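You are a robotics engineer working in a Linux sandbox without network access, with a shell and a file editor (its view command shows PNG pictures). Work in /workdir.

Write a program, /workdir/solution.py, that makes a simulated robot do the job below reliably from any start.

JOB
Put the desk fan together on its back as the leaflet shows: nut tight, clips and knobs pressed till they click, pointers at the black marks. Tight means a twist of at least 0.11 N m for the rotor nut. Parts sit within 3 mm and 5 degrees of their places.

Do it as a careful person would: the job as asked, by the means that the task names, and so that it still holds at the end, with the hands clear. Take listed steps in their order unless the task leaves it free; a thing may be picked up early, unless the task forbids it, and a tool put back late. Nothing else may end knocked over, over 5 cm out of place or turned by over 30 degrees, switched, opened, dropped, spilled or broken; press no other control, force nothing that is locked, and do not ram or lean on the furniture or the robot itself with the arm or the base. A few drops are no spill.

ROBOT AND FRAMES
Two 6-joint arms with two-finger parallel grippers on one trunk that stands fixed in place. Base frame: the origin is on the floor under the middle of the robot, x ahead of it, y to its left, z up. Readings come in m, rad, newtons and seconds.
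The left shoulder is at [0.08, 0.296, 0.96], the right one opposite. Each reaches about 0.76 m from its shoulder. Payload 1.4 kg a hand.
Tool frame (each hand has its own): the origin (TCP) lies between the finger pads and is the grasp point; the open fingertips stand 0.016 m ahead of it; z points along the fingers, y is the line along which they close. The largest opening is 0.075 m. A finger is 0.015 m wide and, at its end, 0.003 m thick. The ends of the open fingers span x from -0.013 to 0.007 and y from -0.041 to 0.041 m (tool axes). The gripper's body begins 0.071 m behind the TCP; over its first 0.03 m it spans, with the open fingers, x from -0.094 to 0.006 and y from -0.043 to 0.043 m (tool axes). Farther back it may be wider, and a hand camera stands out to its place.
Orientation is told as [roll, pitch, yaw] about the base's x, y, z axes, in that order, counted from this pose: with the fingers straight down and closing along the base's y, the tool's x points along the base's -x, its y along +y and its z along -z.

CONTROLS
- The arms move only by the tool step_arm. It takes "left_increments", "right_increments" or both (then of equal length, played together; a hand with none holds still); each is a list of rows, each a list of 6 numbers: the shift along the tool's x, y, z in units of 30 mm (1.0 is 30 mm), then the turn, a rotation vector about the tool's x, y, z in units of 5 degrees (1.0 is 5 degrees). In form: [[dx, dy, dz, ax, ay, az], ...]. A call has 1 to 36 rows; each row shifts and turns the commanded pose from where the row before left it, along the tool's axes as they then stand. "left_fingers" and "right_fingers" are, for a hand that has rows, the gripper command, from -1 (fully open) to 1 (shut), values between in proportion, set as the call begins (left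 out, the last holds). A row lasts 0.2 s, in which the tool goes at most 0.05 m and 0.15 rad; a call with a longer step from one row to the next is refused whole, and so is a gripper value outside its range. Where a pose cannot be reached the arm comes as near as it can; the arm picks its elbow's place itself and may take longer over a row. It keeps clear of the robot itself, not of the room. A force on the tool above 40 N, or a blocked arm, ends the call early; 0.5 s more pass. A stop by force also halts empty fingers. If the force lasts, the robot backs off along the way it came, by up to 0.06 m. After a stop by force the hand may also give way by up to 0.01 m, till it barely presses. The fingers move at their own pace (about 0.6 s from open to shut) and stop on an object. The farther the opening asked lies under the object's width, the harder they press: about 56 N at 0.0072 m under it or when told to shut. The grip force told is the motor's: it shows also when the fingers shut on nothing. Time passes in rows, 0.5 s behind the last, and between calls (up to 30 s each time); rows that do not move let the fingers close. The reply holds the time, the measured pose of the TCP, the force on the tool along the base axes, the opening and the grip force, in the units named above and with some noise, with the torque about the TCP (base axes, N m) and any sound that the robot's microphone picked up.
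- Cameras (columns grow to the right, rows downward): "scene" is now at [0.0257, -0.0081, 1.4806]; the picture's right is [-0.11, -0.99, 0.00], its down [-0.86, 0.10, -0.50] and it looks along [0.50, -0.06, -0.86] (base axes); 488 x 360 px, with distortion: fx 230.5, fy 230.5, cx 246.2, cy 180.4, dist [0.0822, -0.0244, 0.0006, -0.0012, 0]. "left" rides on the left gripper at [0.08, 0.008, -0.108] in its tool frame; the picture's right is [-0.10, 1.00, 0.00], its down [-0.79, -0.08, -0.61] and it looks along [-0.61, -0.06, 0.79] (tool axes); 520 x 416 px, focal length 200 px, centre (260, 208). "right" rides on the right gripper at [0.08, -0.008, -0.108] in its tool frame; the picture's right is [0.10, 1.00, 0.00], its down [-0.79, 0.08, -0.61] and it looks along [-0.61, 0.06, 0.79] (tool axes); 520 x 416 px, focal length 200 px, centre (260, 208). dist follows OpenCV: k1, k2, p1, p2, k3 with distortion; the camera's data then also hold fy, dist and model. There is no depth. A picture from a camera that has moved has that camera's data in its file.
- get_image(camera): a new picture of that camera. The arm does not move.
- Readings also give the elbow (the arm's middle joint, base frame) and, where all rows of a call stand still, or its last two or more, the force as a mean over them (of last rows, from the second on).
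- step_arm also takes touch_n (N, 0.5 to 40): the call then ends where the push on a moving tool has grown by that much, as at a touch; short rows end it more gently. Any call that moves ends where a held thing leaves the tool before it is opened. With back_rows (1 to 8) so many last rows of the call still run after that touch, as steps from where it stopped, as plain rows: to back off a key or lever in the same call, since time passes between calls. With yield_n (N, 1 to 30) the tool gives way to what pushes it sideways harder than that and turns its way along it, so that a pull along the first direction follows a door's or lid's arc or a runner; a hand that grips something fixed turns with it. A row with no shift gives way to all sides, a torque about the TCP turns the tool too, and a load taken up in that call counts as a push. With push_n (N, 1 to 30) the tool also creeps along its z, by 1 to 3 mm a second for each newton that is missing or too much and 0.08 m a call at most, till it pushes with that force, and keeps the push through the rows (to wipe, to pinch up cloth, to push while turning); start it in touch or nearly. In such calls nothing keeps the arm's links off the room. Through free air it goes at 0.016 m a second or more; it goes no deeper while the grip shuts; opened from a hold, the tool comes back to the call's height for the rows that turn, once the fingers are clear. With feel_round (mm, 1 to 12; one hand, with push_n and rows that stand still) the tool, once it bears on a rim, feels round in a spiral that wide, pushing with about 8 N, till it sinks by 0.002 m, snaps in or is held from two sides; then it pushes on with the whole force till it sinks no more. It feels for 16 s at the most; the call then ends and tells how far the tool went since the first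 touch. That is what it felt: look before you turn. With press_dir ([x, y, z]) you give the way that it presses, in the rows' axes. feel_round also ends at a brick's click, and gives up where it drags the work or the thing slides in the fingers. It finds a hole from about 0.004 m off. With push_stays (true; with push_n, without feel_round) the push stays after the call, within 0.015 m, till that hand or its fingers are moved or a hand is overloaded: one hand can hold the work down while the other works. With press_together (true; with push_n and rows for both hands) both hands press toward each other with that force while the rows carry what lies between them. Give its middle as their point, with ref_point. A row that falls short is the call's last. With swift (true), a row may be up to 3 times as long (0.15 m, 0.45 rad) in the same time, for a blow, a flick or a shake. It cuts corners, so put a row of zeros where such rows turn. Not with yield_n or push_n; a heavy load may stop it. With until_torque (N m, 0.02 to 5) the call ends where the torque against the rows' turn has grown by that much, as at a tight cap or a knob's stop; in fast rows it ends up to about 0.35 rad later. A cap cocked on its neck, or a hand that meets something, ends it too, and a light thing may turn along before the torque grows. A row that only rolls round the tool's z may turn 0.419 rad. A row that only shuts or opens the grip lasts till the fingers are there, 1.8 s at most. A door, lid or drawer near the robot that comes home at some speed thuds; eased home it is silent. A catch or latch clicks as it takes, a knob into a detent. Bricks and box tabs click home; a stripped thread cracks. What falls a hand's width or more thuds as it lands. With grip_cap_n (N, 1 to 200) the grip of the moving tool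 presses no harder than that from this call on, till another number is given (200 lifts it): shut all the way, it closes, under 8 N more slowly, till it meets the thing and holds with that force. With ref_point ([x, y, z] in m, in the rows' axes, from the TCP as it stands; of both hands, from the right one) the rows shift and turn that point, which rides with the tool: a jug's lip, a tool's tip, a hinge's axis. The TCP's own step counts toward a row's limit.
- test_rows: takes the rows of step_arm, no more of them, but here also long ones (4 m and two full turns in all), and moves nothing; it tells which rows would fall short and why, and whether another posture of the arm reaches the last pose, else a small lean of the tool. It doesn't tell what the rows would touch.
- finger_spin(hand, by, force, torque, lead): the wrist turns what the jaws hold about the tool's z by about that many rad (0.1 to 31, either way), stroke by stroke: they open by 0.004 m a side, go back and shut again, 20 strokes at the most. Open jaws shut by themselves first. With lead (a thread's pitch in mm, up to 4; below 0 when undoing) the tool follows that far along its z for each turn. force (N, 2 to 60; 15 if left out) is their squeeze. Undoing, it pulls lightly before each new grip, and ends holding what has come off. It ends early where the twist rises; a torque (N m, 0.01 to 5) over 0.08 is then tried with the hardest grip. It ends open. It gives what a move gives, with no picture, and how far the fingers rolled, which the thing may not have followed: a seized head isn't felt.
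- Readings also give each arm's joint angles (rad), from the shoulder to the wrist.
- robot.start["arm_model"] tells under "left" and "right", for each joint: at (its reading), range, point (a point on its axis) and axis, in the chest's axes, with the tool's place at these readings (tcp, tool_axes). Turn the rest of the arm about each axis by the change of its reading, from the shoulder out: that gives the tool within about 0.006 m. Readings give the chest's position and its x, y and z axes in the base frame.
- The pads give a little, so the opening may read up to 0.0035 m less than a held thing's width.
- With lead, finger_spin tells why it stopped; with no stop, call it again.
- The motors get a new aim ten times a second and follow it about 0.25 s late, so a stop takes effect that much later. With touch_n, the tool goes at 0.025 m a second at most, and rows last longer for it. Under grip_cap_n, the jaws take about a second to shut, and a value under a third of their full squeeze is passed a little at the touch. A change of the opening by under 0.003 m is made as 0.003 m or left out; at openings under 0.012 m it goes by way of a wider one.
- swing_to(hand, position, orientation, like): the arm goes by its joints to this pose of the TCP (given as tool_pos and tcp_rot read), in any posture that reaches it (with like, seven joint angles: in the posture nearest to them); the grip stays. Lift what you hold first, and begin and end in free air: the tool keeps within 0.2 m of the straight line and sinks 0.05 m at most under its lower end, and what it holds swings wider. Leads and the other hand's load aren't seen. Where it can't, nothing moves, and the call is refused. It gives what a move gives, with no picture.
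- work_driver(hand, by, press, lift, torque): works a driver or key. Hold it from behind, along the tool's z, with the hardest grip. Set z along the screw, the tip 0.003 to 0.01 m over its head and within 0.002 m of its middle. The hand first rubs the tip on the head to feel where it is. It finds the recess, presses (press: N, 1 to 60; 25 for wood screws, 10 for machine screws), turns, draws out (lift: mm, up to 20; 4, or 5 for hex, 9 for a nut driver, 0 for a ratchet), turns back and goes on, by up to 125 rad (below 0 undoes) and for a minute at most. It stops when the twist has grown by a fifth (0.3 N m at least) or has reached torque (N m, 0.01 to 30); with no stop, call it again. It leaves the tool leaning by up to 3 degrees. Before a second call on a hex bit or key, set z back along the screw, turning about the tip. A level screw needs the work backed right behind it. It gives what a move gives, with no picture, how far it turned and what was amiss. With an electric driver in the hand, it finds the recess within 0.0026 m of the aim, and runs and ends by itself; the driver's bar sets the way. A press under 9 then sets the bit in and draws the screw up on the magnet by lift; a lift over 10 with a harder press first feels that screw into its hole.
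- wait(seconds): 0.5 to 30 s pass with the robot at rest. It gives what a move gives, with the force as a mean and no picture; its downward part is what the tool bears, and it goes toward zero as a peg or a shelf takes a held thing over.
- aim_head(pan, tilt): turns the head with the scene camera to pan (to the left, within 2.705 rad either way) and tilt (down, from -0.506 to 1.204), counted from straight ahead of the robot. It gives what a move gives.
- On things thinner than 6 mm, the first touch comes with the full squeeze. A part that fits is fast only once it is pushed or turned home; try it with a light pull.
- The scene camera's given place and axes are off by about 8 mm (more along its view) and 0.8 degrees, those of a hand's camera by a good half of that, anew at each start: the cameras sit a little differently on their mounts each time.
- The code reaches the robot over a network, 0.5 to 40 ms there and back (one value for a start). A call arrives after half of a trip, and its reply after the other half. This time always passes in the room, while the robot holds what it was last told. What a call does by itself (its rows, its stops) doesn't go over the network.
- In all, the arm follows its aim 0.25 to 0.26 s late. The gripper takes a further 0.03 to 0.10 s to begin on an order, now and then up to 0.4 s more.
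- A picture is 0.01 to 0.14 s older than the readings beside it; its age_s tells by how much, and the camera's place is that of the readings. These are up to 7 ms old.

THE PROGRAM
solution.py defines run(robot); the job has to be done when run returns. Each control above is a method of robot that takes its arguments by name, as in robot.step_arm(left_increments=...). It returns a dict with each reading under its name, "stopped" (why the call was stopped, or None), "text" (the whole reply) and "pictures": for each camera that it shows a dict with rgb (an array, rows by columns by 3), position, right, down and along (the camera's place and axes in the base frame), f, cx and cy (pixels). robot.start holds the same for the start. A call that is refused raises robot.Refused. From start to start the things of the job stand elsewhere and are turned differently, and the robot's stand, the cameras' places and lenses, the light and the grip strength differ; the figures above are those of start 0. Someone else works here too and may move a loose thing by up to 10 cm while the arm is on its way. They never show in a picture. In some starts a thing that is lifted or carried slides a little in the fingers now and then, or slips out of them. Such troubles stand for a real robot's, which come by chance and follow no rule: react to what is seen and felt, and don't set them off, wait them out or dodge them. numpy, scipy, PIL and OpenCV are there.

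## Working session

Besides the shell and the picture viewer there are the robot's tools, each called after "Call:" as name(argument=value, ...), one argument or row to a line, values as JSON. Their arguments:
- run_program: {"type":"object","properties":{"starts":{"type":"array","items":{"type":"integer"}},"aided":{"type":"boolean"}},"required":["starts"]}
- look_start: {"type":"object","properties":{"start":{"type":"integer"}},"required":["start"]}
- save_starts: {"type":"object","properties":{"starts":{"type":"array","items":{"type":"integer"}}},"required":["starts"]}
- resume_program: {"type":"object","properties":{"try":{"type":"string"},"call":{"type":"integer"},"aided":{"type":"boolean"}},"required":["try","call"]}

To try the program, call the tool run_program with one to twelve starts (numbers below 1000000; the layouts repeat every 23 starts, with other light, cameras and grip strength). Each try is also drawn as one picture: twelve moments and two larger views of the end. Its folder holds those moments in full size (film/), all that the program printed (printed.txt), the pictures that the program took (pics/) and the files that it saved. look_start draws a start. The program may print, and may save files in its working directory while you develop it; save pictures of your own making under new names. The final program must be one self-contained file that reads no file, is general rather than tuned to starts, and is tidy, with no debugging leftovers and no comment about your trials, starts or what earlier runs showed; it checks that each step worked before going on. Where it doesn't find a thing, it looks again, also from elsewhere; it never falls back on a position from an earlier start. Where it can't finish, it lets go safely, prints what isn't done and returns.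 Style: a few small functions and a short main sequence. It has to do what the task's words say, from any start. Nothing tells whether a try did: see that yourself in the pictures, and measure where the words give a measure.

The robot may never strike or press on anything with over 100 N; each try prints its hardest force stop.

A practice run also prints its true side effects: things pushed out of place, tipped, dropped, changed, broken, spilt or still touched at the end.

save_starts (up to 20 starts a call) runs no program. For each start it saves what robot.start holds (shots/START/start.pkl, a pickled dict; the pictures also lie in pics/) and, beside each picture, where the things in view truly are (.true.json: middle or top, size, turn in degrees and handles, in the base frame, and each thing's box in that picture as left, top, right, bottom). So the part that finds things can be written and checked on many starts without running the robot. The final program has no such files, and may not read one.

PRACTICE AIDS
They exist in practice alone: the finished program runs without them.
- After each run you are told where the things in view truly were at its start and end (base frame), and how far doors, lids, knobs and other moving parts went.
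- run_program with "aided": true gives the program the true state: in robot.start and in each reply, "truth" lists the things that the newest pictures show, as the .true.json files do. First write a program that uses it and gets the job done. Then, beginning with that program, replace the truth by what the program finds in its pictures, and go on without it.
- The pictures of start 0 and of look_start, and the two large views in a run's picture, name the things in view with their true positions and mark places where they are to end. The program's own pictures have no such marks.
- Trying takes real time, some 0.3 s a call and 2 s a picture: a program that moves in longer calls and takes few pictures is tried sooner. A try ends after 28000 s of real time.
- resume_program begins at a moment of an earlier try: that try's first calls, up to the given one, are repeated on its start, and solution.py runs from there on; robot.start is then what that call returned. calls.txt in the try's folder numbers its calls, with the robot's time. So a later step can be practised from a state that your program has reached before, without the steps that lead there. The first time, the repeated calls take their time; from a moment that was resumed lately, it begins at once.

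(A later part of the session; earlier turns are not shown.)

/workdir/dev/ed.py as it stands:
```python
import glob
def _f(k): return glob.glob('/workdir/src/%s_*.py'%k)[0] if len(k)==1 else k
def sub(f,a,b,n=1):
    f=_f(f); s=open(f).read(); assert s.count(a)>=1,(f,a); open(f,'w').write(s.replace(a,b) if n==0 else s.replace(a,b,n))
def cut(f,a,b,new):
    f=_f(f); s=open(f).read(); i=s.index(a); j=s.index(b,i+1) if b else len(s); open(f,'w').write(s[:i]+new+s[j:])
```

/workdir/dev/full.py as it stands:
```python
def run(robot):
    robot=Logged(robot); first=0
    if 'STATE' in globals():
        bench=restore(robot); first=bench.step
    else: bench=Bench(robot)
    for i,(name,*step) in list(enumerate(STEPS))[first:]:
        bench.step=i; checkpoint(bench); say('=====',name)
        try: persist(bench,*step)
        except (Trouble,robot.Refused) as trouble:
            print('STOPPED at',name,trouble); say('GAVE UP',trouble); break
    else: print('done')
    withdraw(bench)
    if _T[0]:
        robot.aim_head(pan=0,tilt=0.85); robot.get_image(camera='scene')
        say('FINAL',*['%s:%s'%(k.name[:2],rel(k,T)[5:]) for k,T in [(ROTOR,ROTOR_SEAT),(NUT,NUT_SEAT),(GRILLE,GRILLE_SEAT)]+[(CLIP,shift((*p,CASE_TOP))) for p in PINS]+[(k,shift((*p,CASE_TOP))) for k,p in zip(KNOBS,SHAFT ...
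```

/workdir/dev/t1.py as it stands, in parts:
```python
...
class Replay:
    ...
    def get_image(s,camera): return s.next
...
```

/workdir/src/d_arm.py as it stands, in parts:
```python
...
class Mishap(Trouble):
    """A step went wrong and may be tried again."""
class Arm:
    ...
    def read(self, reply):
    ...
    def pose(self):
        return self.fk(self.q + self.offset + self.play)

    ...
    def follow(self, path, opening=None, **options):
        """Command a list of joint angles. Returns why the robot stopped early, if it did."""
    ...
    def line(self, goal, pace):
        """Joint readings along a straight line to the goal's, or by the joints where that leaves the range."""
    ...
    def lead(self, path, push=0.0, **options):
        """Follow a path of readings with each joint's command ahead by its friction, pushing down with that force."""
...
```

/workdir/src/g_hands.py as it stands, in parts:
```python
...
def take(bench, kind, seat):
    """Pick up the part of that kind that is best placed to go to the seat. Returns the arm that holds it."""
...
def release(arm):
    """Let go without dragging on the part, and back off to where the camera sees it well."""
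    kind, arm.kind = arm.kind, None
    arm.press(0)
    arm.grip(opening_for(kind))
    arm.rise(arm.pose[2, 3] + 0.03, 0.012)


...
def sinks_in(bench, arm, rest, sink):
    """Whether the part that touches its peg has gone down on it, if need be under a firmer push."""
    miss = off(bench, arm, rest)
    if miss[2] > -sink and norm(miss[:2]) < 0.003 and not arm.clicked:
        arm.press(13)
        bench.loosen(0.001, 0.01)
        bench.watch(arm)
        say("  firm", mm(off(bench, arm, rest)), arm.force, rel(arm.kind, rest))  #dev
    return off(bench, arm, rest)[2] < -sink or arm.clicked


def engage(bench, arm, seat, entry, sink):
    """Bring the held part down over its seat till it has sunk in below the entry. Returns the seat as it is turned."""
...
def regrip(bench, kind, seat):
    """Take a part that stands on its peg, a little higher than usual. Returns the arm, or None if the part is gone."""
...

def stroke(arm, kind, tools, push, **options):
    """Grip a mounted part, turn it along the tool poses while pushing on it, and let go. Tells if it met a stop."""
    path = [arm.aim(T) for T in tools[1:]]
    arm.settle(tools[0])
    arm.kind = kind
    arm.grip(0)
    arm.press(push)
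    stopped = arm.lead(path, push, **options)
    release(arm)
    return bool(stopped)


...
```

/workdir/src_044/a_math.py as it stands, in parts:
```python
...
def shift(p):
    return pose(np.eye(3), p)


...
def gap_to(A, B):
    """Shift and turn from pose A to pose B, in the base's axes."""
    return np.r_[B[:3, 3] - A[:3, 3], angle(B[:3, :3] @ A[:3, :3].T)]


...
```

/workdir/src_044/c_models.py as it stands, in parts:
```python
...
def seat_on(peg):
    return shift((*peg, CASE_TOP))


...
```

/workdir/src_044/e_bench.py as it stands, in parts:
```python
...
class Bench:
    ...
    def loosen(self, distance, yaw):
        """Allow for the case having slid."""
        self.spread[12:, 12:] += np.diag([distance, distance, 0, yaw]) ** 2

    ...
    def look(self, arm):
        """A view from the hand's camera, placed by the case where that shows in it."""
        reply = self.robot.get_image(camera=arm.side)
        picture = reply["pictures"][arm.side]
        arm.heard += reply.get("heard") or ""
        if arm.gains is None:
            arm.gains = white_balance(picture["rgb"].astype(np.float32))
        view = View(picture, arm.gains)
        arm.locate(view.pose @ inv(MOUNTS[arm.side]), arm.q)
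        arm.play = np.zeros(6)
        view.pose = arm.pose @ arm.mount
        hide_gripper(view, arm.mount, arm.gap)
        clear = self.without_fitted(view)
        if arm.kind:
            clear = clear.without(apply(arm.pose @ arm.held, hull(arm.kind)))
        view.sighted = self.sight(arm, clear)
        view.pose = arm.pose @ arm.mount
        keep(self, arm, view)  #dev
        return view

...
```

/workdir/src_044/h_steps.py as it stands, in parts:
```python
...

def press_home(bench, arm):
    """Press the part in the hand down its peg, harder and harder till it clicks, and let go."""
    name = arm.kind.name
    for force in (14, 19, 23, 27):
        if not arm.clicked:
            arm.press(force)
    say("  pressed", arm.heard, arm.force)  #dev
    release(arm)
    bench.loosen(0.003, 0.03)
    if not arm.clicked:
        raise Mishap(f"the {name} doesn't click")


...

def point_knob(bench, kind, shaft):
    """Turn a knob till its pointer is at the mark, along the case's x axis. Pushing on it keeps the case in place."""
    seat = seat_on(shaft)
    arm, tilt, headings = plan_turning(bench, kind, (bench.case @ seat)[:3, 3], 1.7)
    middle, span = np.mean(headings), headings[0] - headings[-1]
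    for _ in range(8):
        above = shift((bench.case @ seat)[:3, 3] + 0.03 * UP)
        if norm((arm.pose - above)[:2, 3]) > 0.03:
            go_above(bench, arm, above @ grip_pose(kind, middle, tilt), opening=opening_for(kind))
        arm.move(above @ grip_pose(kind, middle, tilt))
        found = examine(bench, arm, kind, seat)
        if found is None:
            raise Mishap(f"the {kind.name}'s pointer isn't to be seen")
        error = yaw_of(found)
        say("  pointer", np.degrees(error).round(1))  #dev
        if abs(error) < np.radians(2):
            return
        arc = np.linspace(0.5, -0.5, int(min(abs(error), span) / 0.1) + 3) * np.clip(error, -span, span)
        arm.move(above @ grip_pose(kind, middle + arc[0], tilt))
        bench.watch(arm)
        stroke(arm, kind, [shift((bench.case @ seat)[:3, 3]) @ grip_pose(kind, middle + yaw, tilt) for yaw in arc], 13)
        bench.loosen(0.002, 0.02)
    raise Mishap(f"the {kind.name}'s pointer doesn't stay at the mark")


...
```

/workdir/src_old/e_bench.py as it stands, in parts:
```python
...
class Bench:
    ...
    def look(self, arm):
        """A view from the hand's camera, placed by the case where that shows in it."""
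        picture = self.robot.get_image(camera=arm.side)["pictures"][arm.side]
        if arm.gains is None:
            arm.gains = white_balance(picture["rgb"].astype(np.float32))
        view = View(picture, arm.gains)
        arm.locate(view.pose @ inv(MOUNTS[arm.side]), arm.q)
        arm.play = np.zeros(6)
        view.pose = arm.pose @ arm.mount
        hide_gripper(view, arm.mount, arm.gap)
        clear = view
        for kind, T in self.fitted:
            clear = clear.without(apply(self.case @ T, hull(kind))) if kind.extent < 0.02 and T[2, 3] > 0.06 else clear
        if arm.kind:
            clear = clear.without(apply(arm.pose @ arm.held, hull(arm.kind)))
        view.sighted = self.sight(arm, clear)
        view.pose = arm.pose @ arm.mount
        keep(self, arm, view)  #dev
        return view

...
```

Call:
resume_program(
  try="051_start2305",
  call=425,
  aided=true,
)

```text
start 2305: the program ran to its end; ended at 769 s after 14 calls; force stops 0; side effects: bf clip0 is still touched; picture: runs/055_start2305/film.png
truly, at the start (base frame, m): fan rotor middle [0.649, 0.211, 0.76], turned -90.0 degrees; front grille middle [0.645, -0.22, 0.758], turned -90.0 degrees; rotor nut middle [0.535, 0.15, 0.755], turned -180.0 degrees; grille clip middle [0.51, -0.15, 0.754], turned -180.0 degrees; grille clip middle [0.495, -0.215, 0.754], turned -180.0 degrees; grille clip middle [0.488, -0.294, 0.754], turned 37.0 degrees; grille clip middle [0.49, 0.21, 0.754], turned -180.0 degrees; speed knob middle [0.535, 0.275, 0.756], turned -55.0 degrees; timer knob middle [0.474, 0.311, 0.756], turned -73.0 degrees; desk fan case middle [0.595, 0.0, 0.786], turned -90.0 degrees; drying board middle [0.595, 0.0, 0.744], turned -90.0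 degrees
truly, at the end (base frame, m): fan rotor middle [0.498, -0.002, 0.797], turned 97.0 degrees; front grille middle [0.502, -0.005, 0.835], turned -50.0 degrees; rotor nut middle [0.5, -0.006, 0.816], turned -95.0 degrees; grille clip middle [0.421, 0.052, 0.844], turned -165.0 degrees; grille clip middle [0.583, -0.062, 0.83], turned -154.0 degrees; grille clip middle [0.446, -0.086, 0.847], turned 78.0 degrees; grille clip middle [0.558, 0.076, 0.827], turned 173.0 degrees; speed knob middle [0.535, 0.276, 0.756], turned -55.0 degrees; timer knob middle [0.474, 0.312, 0.756], turned -73.0 degrees; desk fan case middle [0.494, 0.018, 0.8], turned 10.0 degrees; drying board middle [0.595, 0.001, 0.744], turned -90.0 degrees; yellow t-shirt middle [0.593, 0.46, 0.792], its own corners (two of the hem, then the upper outer ends) [[0.703, 0.486, 0.795], [0.7, 0.41, 0.789], [0.621, 0.393, 0.791], [0.624, 0.523, 0.792]], the middle of its top edge [0.705, 0.462, 0.791], 27% lying open; folded t-shirt middle [0.613, 0.452, 0.771], turned -89.0 degrees; folded t-shirt middle [0.611, 0.455, 0.75], turned -91.0 degrees
[  2. -25.  43.]
[0.4392, 0.0828, 0.8377] [-1.3, -1.2, 7.6] 0.0294 None None None [0.451, 0.078, 0.822] -166.0 0 [0.816, 0.828]
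[0.436, 0.0794, 0.8385] [-3.2, -2.4, 4.9] 0.0294 None None None [0.447, 0.075, 0.822] -165.0 0 [0.816, 0.828]
[0.4257, 0.0677, 0.8392] [-5.8, -5.8, 1.1] 0.0294 None None None [0.436, 0.061, 0.822] -165.0 0 [0.816, 0.828]
[0.4227, 0.0636, 0.8398] [-3.4, -3.5, -0.4] 0.0294 None None None [0.432, 0.056, 0.822] -165.0 0 [0.816, 0.828]
[0.4189, 0.0595, 0.8421] [-4.2, -5.2, -4.0] 0.0294 None None None [0.428, 0.052, 0.824] -165.0 1 [0.818, 0.83]
[0.4158, 0.0588, 0.8501] [-4.5, -5.0, -5.4] 0.0294 None None None [0.423, 0.051, 0.831] -165.0 3 [0.824, 0.838]
[0.4151, 0.0605, 0.8626] [-7.7, -7.1, -6.1] 0.0294 None None None [0.421, 0.052, 0.844] -165.0 7 [0.836, 0.852]
```

Call:
resume_program(
  try="051_start2305",
  call=423,
  aided=true,
)

```text
start 2305: the program ran to its end; ended at 761 s after 2 calls; force stops 0; side effects: bf clip0 is still touched; picture: runs/056_start2305/film.png
truly, at the start (base frame, m): fan rotor middle [0.649, 0.211, 0.76], turned -90.0 degrees; front grille middle [0.645, -0.22, 0.758], turned -90.0 degrees; rotor nut middle [0.535, 0.15, 0.755], turned -180.0 degrees; grille clip middle [0.51, -0.15, 0.754], turned -180.0 degrees; grille clip middle [0.495, -0.215, 0.754], turned -180.0 degrees; grille clip middle [0.488, -0.294, 0.754], turned 37.0 degrees; grille clip middle [0.49, 0.21, 0.754], turned -180.0 degrees; speed knob middle [0.535, 0.275, 0.756], turned -55.0 degrees; timer knob middle [0.474, 0.311, 0.756], turned -73.0 degrees; desk fan case middle [0.595, 0.0, 0.786], turned -90.0 degrees; drying board middle [0.595, 0.0, 0.744], turned -90.0 degrees
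truly, at the end (base frame, m): fan rotor middle [0.522, 0.012, 0.782], turned 88.0 degrees; front grille middle [0.521, 0.008, 0.82], turned -59.0 degrees; rotor nut middle [0.521, 0.008, 0.802], turned -103.0 degrees; grille clip middle [0.45, 0.077, 0.822], turned -166.0 degrees; grille clip middle [0.453, -0.063, 0.822], turned 69.0 degrees; grille clip middle [0.59, 0.08, 0.822], turned 165.0 degrees; speed knob middle [0.535, 0.276, 0.756], turned -55.0 degrees; timer knob middle [0.474, 0.312, 0.756], turned -73.0 degrees; desk fan case middle [0.521, 0.033, 0.786], turned 1.0 degrees; drying board middle [0.595, 0.001, 0.744], turned -90.0 degrees; yellow t-shirt middle [0.593, 0.46, 0.792], its own corners (two of the hem, then the upper outer ends) [[0.703, 0.486, 0.795], [0.7, 0.41, 0.789], [0.621, 0.393, 0.791], [0.624, 0.523, 0.792]], the middle of its top edge [0.705, 0.462, 0.791], 27% lying open; folded t-shirt middle [0.613, 0.452, 0.771], turned -89.0 degrees; folded t-shirt middle [0.611, 0.455, 0.75], turned -91.0 degrees
[  1. -25.  43.]
[0.4387, 0.0815, 0.8384] [-1.8, -1.5, 4.6] 0.0294 snap None None [0.45, 0.077, 0.822] -166.0 0 [0.816, 0.828]
```

```bash
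cd /workdir && grep -c "doesn't click" runs/0[34]*/dbg.txt | grep -v ":0"; grep -h -B1 "HEARD snap" runs/040*/dbg.txt | grep -v HEARD | grep -v '^--' | awk '{print $2}' | sort | uniq -c; grep -h "pressed" runs/040*/dbg.txt | sed 's/.*\[//; s/\]//' | awk '{print int($3)}' | sort -n | uniq -c | tr '\n' ' '
```

```text
runs/031_start1/dbg.txt:1
runs/037_start14/dbg.txt:1
      1 firm
      1 hover
     70 peck
      1 1       3 9       7 10       3 11       1 12       1 13       8 16      18 17      15 18      13 19       1 20       1 21 
```

```bash
cd /workdir && cat > solution.py <<'EOF'
import time
def run(robot):
    time.sleep(0.5)
    r=robot.step_arm(right_increments=[[0]*6])
    print('after a pause:',r.get('heard'))
    g=robot.get_image(camera='right')
    print(list(g), g['text'][:300])
EOF
```

```text
(no output)
```

Call:
resume_program(
  try="051_start2305",
  call=423,
)

```text
start 2305: the program ran to its end; ended at 761 s after 2 calls; force stops 0; side effects: bf clip0 is still touched; picture: runs/057_start2305/film.png
truly, at the start (base frame, m): fan rotor middle [0.649, 0.211, 0.76], turned -90.0 degrees; front grille middle [0.645, -0.22, 0.758], turned -90.0 degrees; rotor nut middle [0.535, 0.15, 0.755], turned -180.0 degrees; grille clip middle [0.51, -0.15, 0.754], turned -180.0 degrees; grille clip middle [0.495, -0.215, 0.754], turned -180.0 degrees; grille clip middle [0.488, -0.294, 0.754], turned 37.0 degrees; grille clip middle [0.49, 0.21, 0.754], turned -180.0 degrees; speed knob middle [0.535, 0.275, 0.756], turned -55.0 degrees; timer knob middle [0.474, 0.311, 0.756], turned -73.0 degrees; desk fan case middle [0.595, 0.0, 0.786], turned -90.0 degrees; drying board middle [0.595, 0.0, 0.744], turned -90.0 degrees
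truly, at the end (base frame, m): fan rotor middle [0.524, 0.013, 0.782], turned 88.0 degrees; front grille middle [0.522, 0.009, 0.82], turned -59.0 degrees; rotor nut middle [0.523, 0.01, 0.802], turned -104.0 degrees; grille clip middle [0.452, 0.079, 0.822], turned -166.0 degrees; grille clip middle [0.453, -0.061, 0.822], turned 68.0 degrees; grille clip middle [0.592, 0.08, 0.822], turned 164.0 degrees; speed knob middle [0.535, 0.276, 0.756], turned -55.0 degrees; timer knob middle [0.474, 0.312, 0.756], turned -73.0 degrees; desk fan case middle [0.523, 0.035, 0.786], turned 0.0 degrees; drying board middle [0.595, 0.001, 0.744], turned -90.0 degrees; yellow t-shirt middle [0.593, 0.46, 0.792], its own corners (two of the hem, then the upper outer ends) [[0.703, 0.486, 0.795], [0.7, 0.41, 0.789], [0.621, 0.393, 0.791], [0.624, 0.523, 0.792]], the middle of its top edge [0.705, 0.462, 0.791], 27% lying open; folded t-shirt middle [0.613, 0.452, 0.771], turned -89.0 degrees; folded t-shirt middle [0.611, 0.455, 0.75], turned -91.0 degrees
after a pause: snap
['stopped', 'text', 'taken', 'pictures'] taken
```

```bash
cd /workdir && rm -rf src_051 && cp -r src src_051 && python - <<'EOF'
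exec(open('/workdir/dev/ed.py').read())
sub('e', '''        reply = self.robot.get_image(camera=arm.side)
        picture = reply["pictures"][arm.side]
        arm.heard += reply.get("heard") or ""
''', '''        picture = self.robot.get_image(camera=arm.side)["pictures"][arm.side]
''')
sub('g', '''    """Whether the part that touches its peg has gone down on it, if need be under a firmer push."""
''', '''    """Whether the part that touches its peg has gone down on it, if need be under a firmer push.

    That push is eased before looking, since a click isn't heard while a picture is taken.
    """
''')
sub('g', '''        arm.press(13)
        bench.loosen(0.001, 0.01)''', '''        arm.press(13)
        arm.press(6)
        bench.loosen(0.001, 0.01)''')
sub('g', '''def stroke(''', '''def is_fast(bench, arm, seat):
    """Try the part in the hand with a light pull. If it is fast, the case comes along instead of staying behind."""
    arm.press(0)
    bench.look(arm)
    start, height = arm.pose, off(bench, arm, seat)[2]
    span = arm.line(arm.aim(shift(0.005 * UP) @ start), 0.002)
    step = (span[-1] - arm.q) / 2
    arm.lead(span)
    for _ in range(16):
        if arm.pose[2, 3] < start[2, 3] + 0.004:
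            arm.follow([arm.command + step])
    bench.loosen(0.005, 0.05)
    say("  pulled", mm(gap_to(start, arm.pose)), arm.force)  #dev
    fast = bench.look(arm).sighted and off(bench, arm, seat)[2] < height + 0.002
    say("  fast", fast, round(1000 * (off(bench, arm, seat)[2] - height), 1), round(bench.last.share, 2), rel(arm.kind, seat))  #dev
    arm.press(6)
    return fast


def stroke(''')
cut('h', 'def press_home', 'def point_knob', '''def press_home(bench, arm, seat, pressed_before):
    """Press the part in the hand down its peg, harder and harder till it clicks, and let go."""
    name = arm.kind.name
    for force in (14, 19, 23, 27):
        if not arm.clicked:
            arm.press(force)
    say("  pressed", arm.heard, arm.force)  #dev
    home = arm.clicked or (pressed_before and is_fast(bench, arm, seat))
    release(arm)
    bench.loosen(0.003, 0.03)
    if not home:
        raise Mishap(f"the {name} doesn't click")


def snap_on(bench, kind, peg):
    """Put a clip or a knob on its peg and press it home. After a mishap it may stand there or have clicked already."""
    if not (bench.left.clicked or bench.right.clicked):
        seat = seat_on(peg)
        arm = regrip(bench, kind, seat) if peg in bench.on_pegs else None
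        pressed_before = arm is not None
        if not pressed_before:
            bench.on_pegs.pop(peg, None)
            arm = take(bench, kind, seat)
            engage(bench, arm, seat, PEG_TOP, 0.003)
        bench.on_pegs[peg] = kind
        press_home(bench, arm, seat, pressed_before)
    bench.on_pegs[peg] = kind


''')
EOF
cat > dev/deaf.py <<'EOF'
# test harness: the robot never hears a click, and the first two tries at each peg press too lightly
_tries={}; _weak=[False]
_press=Arm.press
def press(self,force,rows=3): return _press(self,min(force,4) if _weak[0] else force,rows)
Arm.press=press
Arm.clicked=property(lambda self: False)
_ph=press_home
def press_home(bench,arm,seat,before):
    k=tuple(seat[:2,3]); _tries[k]=_tries.get(k,0)+1; _weak[0]=_tries[k]<=2
    try: _ph(bench,arm,seat,before)
    finally: _weak[0]=False
EOF
cat dev/full.py >> dev/deaf.py; grep -h "=====" runs/040_start35/dbg.txt | tr '\n' ' '; ls runs/040_start35 | grep ck; grep -h "===== clip 1" runs/040_start3[346]/dbg.txt
```

```text
0 ===== survey 21 ===== rotor 67 ===== nut 252 ===== grille 302 ===== clip 1 331 ===== clip 2 372 ===== clip 3 410 ===== clip 4 435 ===== blue knob 460 ===== blue pointer 473 ===== orange knob 510 ===== orange pointer ck_0.pkl
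ck_21.pkl
ck_252.pkl
ck_302.pkl
ck_331.pkl
ck_372.pkl
ck_410.pkl
ck_435.pkl
ck_460.pkl
ck_473.pkl
ck_510.pkl
ck_67.pkl
321 ===== clip 1
338 ===== clip 1
322 ===== clip 1
```

```bash
cd /workdir && ls && ls src dev && wc -l src/* && cat dev/build.sh && cat dev/deaf.py
```

```text
dev
pics
runs
shots
solution.py
solution_final_043.py
solution_final_044.py
solution_final_051.py
src
src_032
src_037
src_038
src_041
src_043
src_044
src_051
src_old
src_tidy1
start0
v
dev:
above.py
base.py
build.sh
cal1.py
cal2.py
cal3.py
casefit.py
deaf.py
drift.py
drops.py
e1.py
e10.py
e11.py
e12.py
e13.py
e14.py
e15.py
e16.py
e17.py
e18.py
e2.py
e3.py
e4.py
e5.py
e6.py
e7.py
e8.py
e9.py
ed.py
env.py
fing1.py
fing2.py
fing3.py
frame.py
full.py
learn.py
learn2.py
lint.py
log.py
mk.py
mont.py
nutonly.py
ov.py
plays.py
pv.py
rd.py
size.py
stiff.py
sum.py
t1.py
t2.py
t3.py
t4.py
t5.py
t6.py
t7.py
t8.py
tl.py
vis.py

src:
a_math.py
b_vision.py
c_models.py
d_arm.py
e_bench.py
f_plan.py
g_hands.py
h_steps.py
   81 src/a_math.py
  171 src/b_vision.py
  279 src/c_models.py
  230 src/d_arm.py
  133 src/e_bench.py
  130 src/f_plan.py
  383 src/g_hands.py
  241 src/h_steps.py
 1648 total
#!/bin/bash
# usage: build.sh [experiment file [checkpoint file]]; without arguments: the final program
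cd /workdir
if [ -z "$1" ]; then cat src/*.py | grep -v '#dev$' > solution.py; else cat src/*.py dev/log.py "$1" > solution.py; fi
if [ -n "$2" ]; then echo "STATE='$(base64 -w0 $2)'" >> solution.py; fi
python -c "import ast;ast.parse(open('/workdir/solution.py').read())"
# test harness: the robot never hears a click, and the first two tries at each peg press too lightly
_tries={}; _weak=[False]
_press=Arm.press
def press(self,force,rows=3): return _press(self,min(force,4) if _weak[0] else force,rows)
Arm.press=press
Arm.clicked=property(lambda self: False)
_ph=press_home
def press_home(bench,arm,seat,before):
    k=tuple(seat[:2,3]); _tries[k]=_tries.get(k,0)+1; _weak[0]=_tries[k]<=2
    try: _ph(bench,arm,seat,before)
    finally: _weak[0]=False
def run(robot):
    robot=Logged(robot); first=0
    if 'STATE' in globals():
        bench=restore(robot); first=bench.step
    else: bench=Bench(robot)
    for i,(name,*step) in list(enumerate(STEPS))[first:]:
        bench.step=i; checkpoint(bench); say('=====',name)
        try: persist(bench,*step)
        except (Trouble,robot.Refused) as trouble:
            print('STOPPED at',name,trouble); say('GAVE UP',trouble); break
    else: print('done')
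    withdraw(bench)
    if _T[0]:
        robot.aim_head(pan=0,tilt=0.85); robot.get_image(camera='scene')
        say('FINAL',*['%s:%s'%(k.name[:2],rel(k,T)[5:]) for k,T in [(ROTOR,ROTOR_SEAT),(NUT,NUT_SEAT),(GRILLE,GRILLE_SEAT)]+[(CLIP,shift((*p,CASE_TOP))) for p in PINS]+[(k,shift((*p,CASE_TOP))) for k,p in zip(KNOBS,SHAFTS)]])
```

```bash
cd /workdir && cat src/g*
```

```text
# ---- Looking round and handling things ----

TRAVEL = 0.135
REACH = 0.7
# Tool poses for the left arm, mirrored for the right: x, y, height above the board, heading and tilt in degrees.
PARKED = (0.33, 0.36, 0.25, 0, 10)
LOOKOUTS = [(0.44, 0.28, 0.24, 0, 15), (0.48, 0.12, 0.23, -35, 15), (0.52, 0.27, 0.16, 0, 20),
            (0.5, 0.4, 0.17, 10, 15), (0.58, 0.2, 0.16, -10, 28), (0.42, 0.3, 0.15, 0, 3), (0.42, 0.15, 0.15, -25, 3)]


def over(bench, arm, x, y, z, heading, tilt):
    side = 1 if arm is bench.left else -1
    return pose(attitude(side * np.radians(heading), np.radians(tilt)), (x, side * y, bench.level + z))


def lift(bench, arm):
    arm.rise(bench.level + TRAVEL)


def is_parked(bench, arm):
    return norm(gap_to(arm.pose, over(bench, arm, *PARKED))[:3]) < 0.04


def park(bench, arm):
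    if not is_parked(bench, arm):
        lift(bench, arm)
        arm.move(over(bench, arm, *PARKED), 0.035)


def go_above(bench, arm, T, **options):
    """Travel to above the tool pose T, with the other arm out of the way."""
    park(bench, bench.right if arm is bench.left else bench.left)
    if is_parked(bench, arm):
        arm.swing(arm.command)
    lift(bench, arm)
    arm.move(arm.drawn_back(shift(max(bench.level + TRAVEL - T[2, 3], 0) * UP) @ T), 0.03, **options)


def distance(a, b):
    return norm((a.pose - b.pose)[:2, 3])


def note(bench, part):
    bench.loose = [other for other in bench.loose if distance(other, part) > part.kind.extent + 0.005] + [part]


def note_parts(bench, view, kinds):
    """Add what the view shows of these kinds to the loose parts."""
    view = view.without(apply(bench.case, CASE_HULL))
    for kind in kinds:
        clear = view
        for other in bench.loose:
            if other.kind.period and other.kind is not kind:
                clear = clear.without(apply(other.pose, hull(other.kind)))
        places = [p for p in spots(clear, kind, bench.level) if min(arm.reach(p) for arm in bench.arms) < REACH]
        for part in find_parts(clear, kind, places)[::-1]:
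            note(bench, part)


def note_fallen(bench, view, kind):
    """Add a part that has fallen onto the case."""
    view = bench.without_fitted(view)
    places = [p for p in spots(view, kind, bench.level + CASE_TOP) if beside_case(apply(inv(bench.case), p)) < 0]
    for part in find_parts(view, kind, places)[:1]:
        note(bench, part)


def lying(bench, kind):
    return [part for part in bench.loose if part.kind is kind]


def search(bench, kind):
    """Look from one place after another till a part of that kind shows: first round the case, then on top of it."""
    arms = sorted(bench.arms, key=lambda arm: -arm.pose[0, 3])
    for fallen, arm, lookout in product((False, True), arms, [None] + LOOKOUTS):
        if lookout:
            go_above(bench, arm, over(bench, arm, *lookout))
        view = bench.look(arm)
        if fallen:
            note_fallen(bench, view, kind)
        else:
            note_parts(bench, view, [big for big in (ROTOR, GRILLE) if lying(bench, big)] + [kind])
        say("  search", arm.side, lookout, len(lying(bench, kind)))  #dev
        if lying(bench, kind):
            return
    raise Trouble(f"no {kind.name} is to be seen")


def slide_case(bench, arm, grip, path):
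    """Lead the gripped case along the poses of a path."""
    goals = [arm.aim(T @ grip) for T in path]
    arm.lead(np.vstack([np.linspace(a, b, 3)[1:] for a, b in zip([arm.q] + goals, goals)]))
    for _ in range(2):
        arm.follow([arm.command + np.clip(goals[-1] - arm.q, -0.04, 0.04)])
    arm.press(0)
    found = arm.pose @ inv(grip)
    bench.case = upright(np.r_[found[:2, 3], bench.level], yaw_of(found))


def drag_case(bench, goal):
    """Take the case by its wall and slide it over the board, till it is seen at the goal."""
    for attempt in range(5):
        span = gap_to(bench.case, goal) * [1, 1, 0, 0, 0, 1]
        if norm(span[:2]) < (0.008 if attempt else 0.015) and abs(span[5]) < (0.1 if attempt else 0.25):
            return
        count = int(max(norm(span[:2]) / 0.015, abs(span[5]) / 0.09)) + 1
        path = [moved(bench.case, span * t / count) for t in range(count + 1)]
        arm, grip, count = plan_drag(bench, path)
        say("drag", arm.side, count, len(path), mm(twist(grip)))  #dev
        go_above(bench, arm, bench.case @ grip, opening=0.044)
        bench.watch(arm)
        arm.move(shift(0.04 * UP) @ bench.case @ grip)
        bench.watch(arm)
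        arm.move(bench.case @ grip, 0.012)
        arm.grip(0)
        if 0.012 < arm.gap < 0.024:
            slide_case(bench, arm, grip, path[1:count])
        bench.loosen(0.006, 0.06)
        arm.grip(0.044)
        lift(bench, arm)
        bench.watch(arm)
        say(" case", mm(gap_to(goal, bench.case)))  #dev


def look_round(bench, arm, kind):
    """Look from above for a part that isn't where it was."""
    lift(bench, arm)
    note_parts(bench, bench.look(arm), [kind])
    return Mishap(f"the {kind.name} isn't where it was")


def look_again(bench, arm, part, tool):
    """The part as it is seen from above the tool pose, where the hand doesn't shade it. It leaves the loose parts."""
    go_above(bench, arm, tool @ shift([0.04, 0, -0.1]), opening=opening_for(part.kind))
    view = bench.look(arm)
    bench.loose = [other for other in bench.loose if other is not part]
    near = [p for p in spots(view, part.kind, part.pose[2, 3]) if norm(p - part.pose[:3, 3]) < 0.04]
    return (find_parts(view, part.kind, near, True) + [part])[0]


def pick(bench, arm, part, tool, seat):
    """Take a loose part, after a last look at it from close by."""
    kind, part = part.kind, look_again(bench, arm, part, tool)
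    go_above(bench, arm, tool)
    for _ in range(3):
        cost, tool = plan_pick(bench, arm, part, seat)
        if cost == np.inf:
            note(bench, part)
            raise Mishap(f"the {kind.name} has to be taken another way")
        say("pick", kind.name, arm.side, round(cost, 2), mm(twist(part.pose)), np.degrees([arm.swerve(tool), np.arccos(-tool[2, 2])]).round())  #dev
        arm.move(shift(0.03 * UP) @ tool, 0.02)
        view = bench.look(arm)
        fit = fit_lying(view, kind, part.pose[:3, 3], (10, 6, 3, 2, 2))
        show(view, fit)  #dev
        say("  refit", fit.good, fit.count, round(fit.share, 2), mm(gap_to(part.pose, view.pose @ fit.pose)))  #dev
        if not (fit.good and looks_like(view, kind, fit.pose)):
            raise look_round(bench, arm, kind)
        before, part = part, Part(kind, view.pose @ fit.pose)
        if distance(before, part) < 0.008 and norm((before.pose - part.pose)[:2, 2]) < 0.1:
            break
    arm.settle(shift((part.pose - before.pose)[:3, 3]) @ tool)
    arm.grip(0)
    arm.kind, arm.held = kind, inv(arm.pose) @ part.pose
    say("  gap", arm.gap, arm.force, mm(gap_to(inv(tool) @ before.pose, arm.held))[:3])  #dev
    arm.held[1, 3] = 0
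    lift(bench, arm)


def take(bench, kind, seat):
    """Pick up the part of that kind that is best placed to go to the seat. Returns the arm that holds it."""
    if not lying(bench, kind):
        search(bench, kind)
    pairs = [(arm, part) for arm in bench.arms for part in lying(bench, kind) if arm.reach(part.pose[:3, 3]) < REACH]
    for onward in (bench.case @ seat, None):
        best = cheapest((*plan_pick(bench, arm, part, onward), arm, part) for arm, part in pairs)
        if best[0] < np.inf:
            tool, arm, part = best[1:]
            pick(bench, arm, part, tool, onward)
            return arm
    bench.loose = [part for part in bench.loose if part.kind is not kind]
    raise Mishap(f"the {kind.name} is out of reach")


def release(arm):
    """Let go without dragging on the part, and back off to where the camera sees it well."""
    kind, arm.kind = arm.kind, None
    arm.press(0)
    arm.grip(opening_for(kind))
    arm.rise(arm.pose[2, 3] + 0.03, 0.012)


def check_hold(arm, view):
    """Measure how the part lies in the fingers. It may have slid or turned between the pads."""
    pads = lever(arm.held, GRIP_POINT)
    spreads = np.array([[1, 0.3, 1, 5, 10, 5], [4, 0.3, 4, 5, 100, 10]]) / 1000
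    turned = np.diag([0, 0, 0, 0, 0, 0.04 * bool(arm.kind.period)]) ** 2
    guess = inv(arm.mount) @ arm.held
    near, far = (fit_part(view, arm.kind, guess, pads * spread ** 2 @ pads.T + turned, reaches, lit=False)
                 for spread, reaches in zip(spreads, [(4, 3, 2, 2), (14, 8, 4, 3, 2)]))
    fit = far if far.count > 1.25 * near.count + 2 else near
    show(view, fit)  #dev
    say("  hold", fit is far, fit.good, near.count, far.count, round(fit.share, 2), mm(gap_to(arm.held, arm.mount @ fit.pose)))  #dev
    if fit.good:
        arm.held = arm.mount @ fit.pose


def carry(bench, arm, T, pace=0.012):
    """Move the held part to the pose T in the case's frame."""
    arm.move(bench.case @ T @ inv(arm.held), pace)


def off(bench, arm, T):
    """How far the held part is from the pose T in the case's frame."""
    return gap_to(T, inv(bench.case) @ arm.pose @ arm.held)[:3]


def hover(bench, arm, T):
    """Hold the part just above the pose T. The joints have play, so it may take several moves."""
    for _ in range(3):
        carry(bench, arm, shift(0.012 * UP) @ T)
        bench.watch(arm)
        say("  hover", mm(off(bench, arm, T)))  #dev
        if norm(off(bench, arm, T)[:2]) < 0.001:
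            return


def touch(bench, arm, T):
    """Set the held part down on the pose T with a light push, and look."""
    carry(bench, arm, shift(-0.003 * UP) @ T, 0.004)
    arm.press(6)
    bench.loosen(0.001, 0.01)
    return bench.watch(arm)


def gauge(bench, arm, rest):
    """Stand the held part on the peg beside its hole. At that known height the camera tells just how it is held."""
    sideways = (rest @ inv(arm.held))[:3, 1]
    beside = shift(0.007 * sideways) @ rest
    hover(bench, arm, beside)
    view = touch(bench, arm, beside)
    miss = off(bench, arm, beside)
    eye, part = inv(bench.case) @ view.pose, inv(bench.case) @ arm.pose @ arm.held
    ray = part[:3, 3] - eye[:3, 3]
    guess = shift(-ray * miss[2] / ray[2]) @ part
    fit = fit_part(view, arm.kind, inv(eye) @ guess, [0.002, 0.002, 0.00005, 0.005, 0.005, 0.001], lit=False)
    show(view, fit, bench.last)  #dev
    say("  gauge", fit.good, fit.count, round(fit.share, 2), mm(miss), mm(gap_to(part, eye @ fit.pose))[:3], rel(arm.kind, rest))  #dev
    if fit.good and fit.share > 0.65 and abs(miss[2]) < 0.005 and abs(miss @ sideways) < 0.003:
        arm.held = arm.mount @ fit.pose
    arm.rise(arm.pose[2, 3] + 0.012, 0.012)


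def sinks_in(bench, arm, rest, sink):
    """Whether the part that touches its peg has gone down on it, if need be under a firmer push.

    That push is eased before looking, since a click isn't heard while a picture is taken.
    """
    miss = off(bench, arm, rest)
    if miss[2] > -sink and norm(miss[:2]) < 0.003 and not arm.clicked:
        arm.press(13)
        arm.press(6)
        bench.loosen(0.001, 0.01)
        bench.watch(arm)
        say("  firm", mm(off(bench, arm, rest)), arm.force, rel(arm.kind, rest))  #dev
    return off(bench, arm, rest)[2] < -sink or arm.clicked


def engage(bench, arm, seat, entry, sink):
    """Bring the held part down over its seat till it has sunk in below the entry. Returns the seat as it is turned."""
    cost, T = plan_place(bench, arm, arm.kind, arm.held, bench.case @ seat)
    if cost == np.inf:
        raise Mishap(f"the {arm.kind.name} has to be taken another way")
    seat = inv(bench.case) @ T
    rest = shift((entry - seat[2, 3]) * UP) @ seat
    go_above(bench, arm, T @ inv(arm.held))
    check_hold(arm, bench.watch(arm))
    lead = np.zeros(3)
    for attempt in range(9):
        if attempt % 3 == 0:
            carry(bench, arm, shift(0.025 * UP) @ rest, 0.02)
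            check_hold(arm, bench.watch(arm))
            if arm.kind is NUT or (attempt and not arm.kind.period):
                gauge(bench, arm, rest)
        aim = shift(lead + circle(0, 0.0012, 3)[0][attempt % 3] * (attempt > 3)) @ rest
        hover(bench, arm, aim)
        touch(bench, arm, aim)
        lead[:2] -= 0.5 * (off(bench, arm, aim) + lead)[:2]
        say("  peck", attempt, mm(off(bench, arm, rest)), arm.force, rel(arm.kind, rest))  #dev
        if sinks_in(bench, arm, rest, sink):
            return seat
        arm.rise(arm.pose[2, 3] + 0.012, 0.012)
    raise Mishap(f"the {arm.kind.name} doesn't go on")


def examine(bench, arm, kind, seat):
    """How a part that should be on its seat lies, in the case's frame; None if it isn't there."""
    view = bench.watch(arm)
    sideways = 0.003 if kind.period else 0.0004
    spread = [sideways, sideways, 0.004, 10 * sideways, 10 * sideways, 0.1]
    fit = fit_part(view, kind, inv(view.pose) @ bench.case @ seat, spread, (8, 5, 3, 2, 2))
    found = inv(bench.case) @ view.pose @ fit.pose
    show(view, fit, bench.last)  #dev
    say("  examine", fit.good, fit.count, round(fit.share, 2), mm(gap_to(seat, found)), rel(kind, seat))  #dev
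    if fit.good and kind in KNOBS:
        return found @ spin(pointer_line(view, kind, fit.pose))
    return found if fit.good else None


def regrip(bench, kind, seat):
    """Take a part that stands on its peg, a little higher than usual. Returns the arm, or None if the part is gone."""
    raised = shift(0.002 * UP) @ seat
    cost, tool, arm = cheapest((*plan_pick(bench, arm, Part(kind, bench.case @ raised)), arm) for arm in bench.arms)
    if cost == np.inf:
        raise Trouble(f"the {kind.name} on its peg is out of reach")
    arm.held = inv(tool) @ bench.case @ raised
    go_above(bench, arm, tool, opening=opening_for(kind))
    bench.watch(arm)
    carry(bench, arm, shift(0.03 * UP) @ seat)
    if examine(bench, arm, kind, seat) is None:
        return None
    arm.settle(bench.case @ raised @ inv(arm.held))
    arm.grip(0)
    arm.kind = kind
    return arm


def is_fast(bench, arm, seat):
    """Try the part in the hand with a light pull. If it is fast, the case comes along instead of staying behind."""
    arm.press(0)
    bench.look(arm)
    start, height = arm.pose, off(bench, arm, seat)[2]
    span = arm.line(arm.aim(shift(0.005 * UP) @ start), 0.002)
    step = (span[-1] - arm.q) / 2
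    arm.lead(span)
    for _ in range(16):
        if arm.pose[2, 3] < start[2, 3] + 0.004:
            arm.follow([arm.command + step])
    bench.loosen(0.005, 0.05)
    say("  pulled", mm(gap_to(start, arm.pose)), arm.force)  #dev
    fast = bench.look(arm).sighted and off(bench, arm, seat)[2] < height + 0.002
    say("  fast", fast, round(1000 * (off(bench, arm, seat)[2] - height), 1), round(bench.last.share, 2), rel(arm.kind, seat))  #dev
    arm.press(6)
    return fast


def stroke(arm, kind, tools, push, **options):
    """Grip a mounted part, turn it along the tool poses while pushing on it, and let go. Tells if it met a stop."""
    path = [arm.aim(T) for T in tools[1:]]
    arm.settle(tools[0])
    arm.kind = kind
    arm.grip(0)
    arm.press(push)
    stopped = arm.lead(path, push, **options)
    release(arm)
    return bool(stopped)


def put_aside(bench, arm):
    """Stand the held part on the board."""
    lift(bench, arm)
    cost, T = plan_put_aside(bench, arm)
    if cost == np.inf:
        raise Trouble(f"there is no place for the {arm.kind.name}")
    go_above(bench, arm, T @ inv(arm.held))
    check_hold(arm, bench.look(arm))
    arm.move(shift(0.015 * UP) @ T @ inv(arm.held), 0.02)
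    arm.move(shift(-0.003 * UP) @ T @ inv(arm.held), 0.004)
    arm.press(6)
    note(bench, Part(arm.kind, T))
    release(arm)


def empty(bench, arm):
    """Let go of what the hand holds: where it is if it has clicked home, else on the board."""
    if arm.holds:
        arm.press(0)
        if arm.clicked:
            release(arm)
        else:
            put_aside(bench, arm)
    arm.kind = None
```

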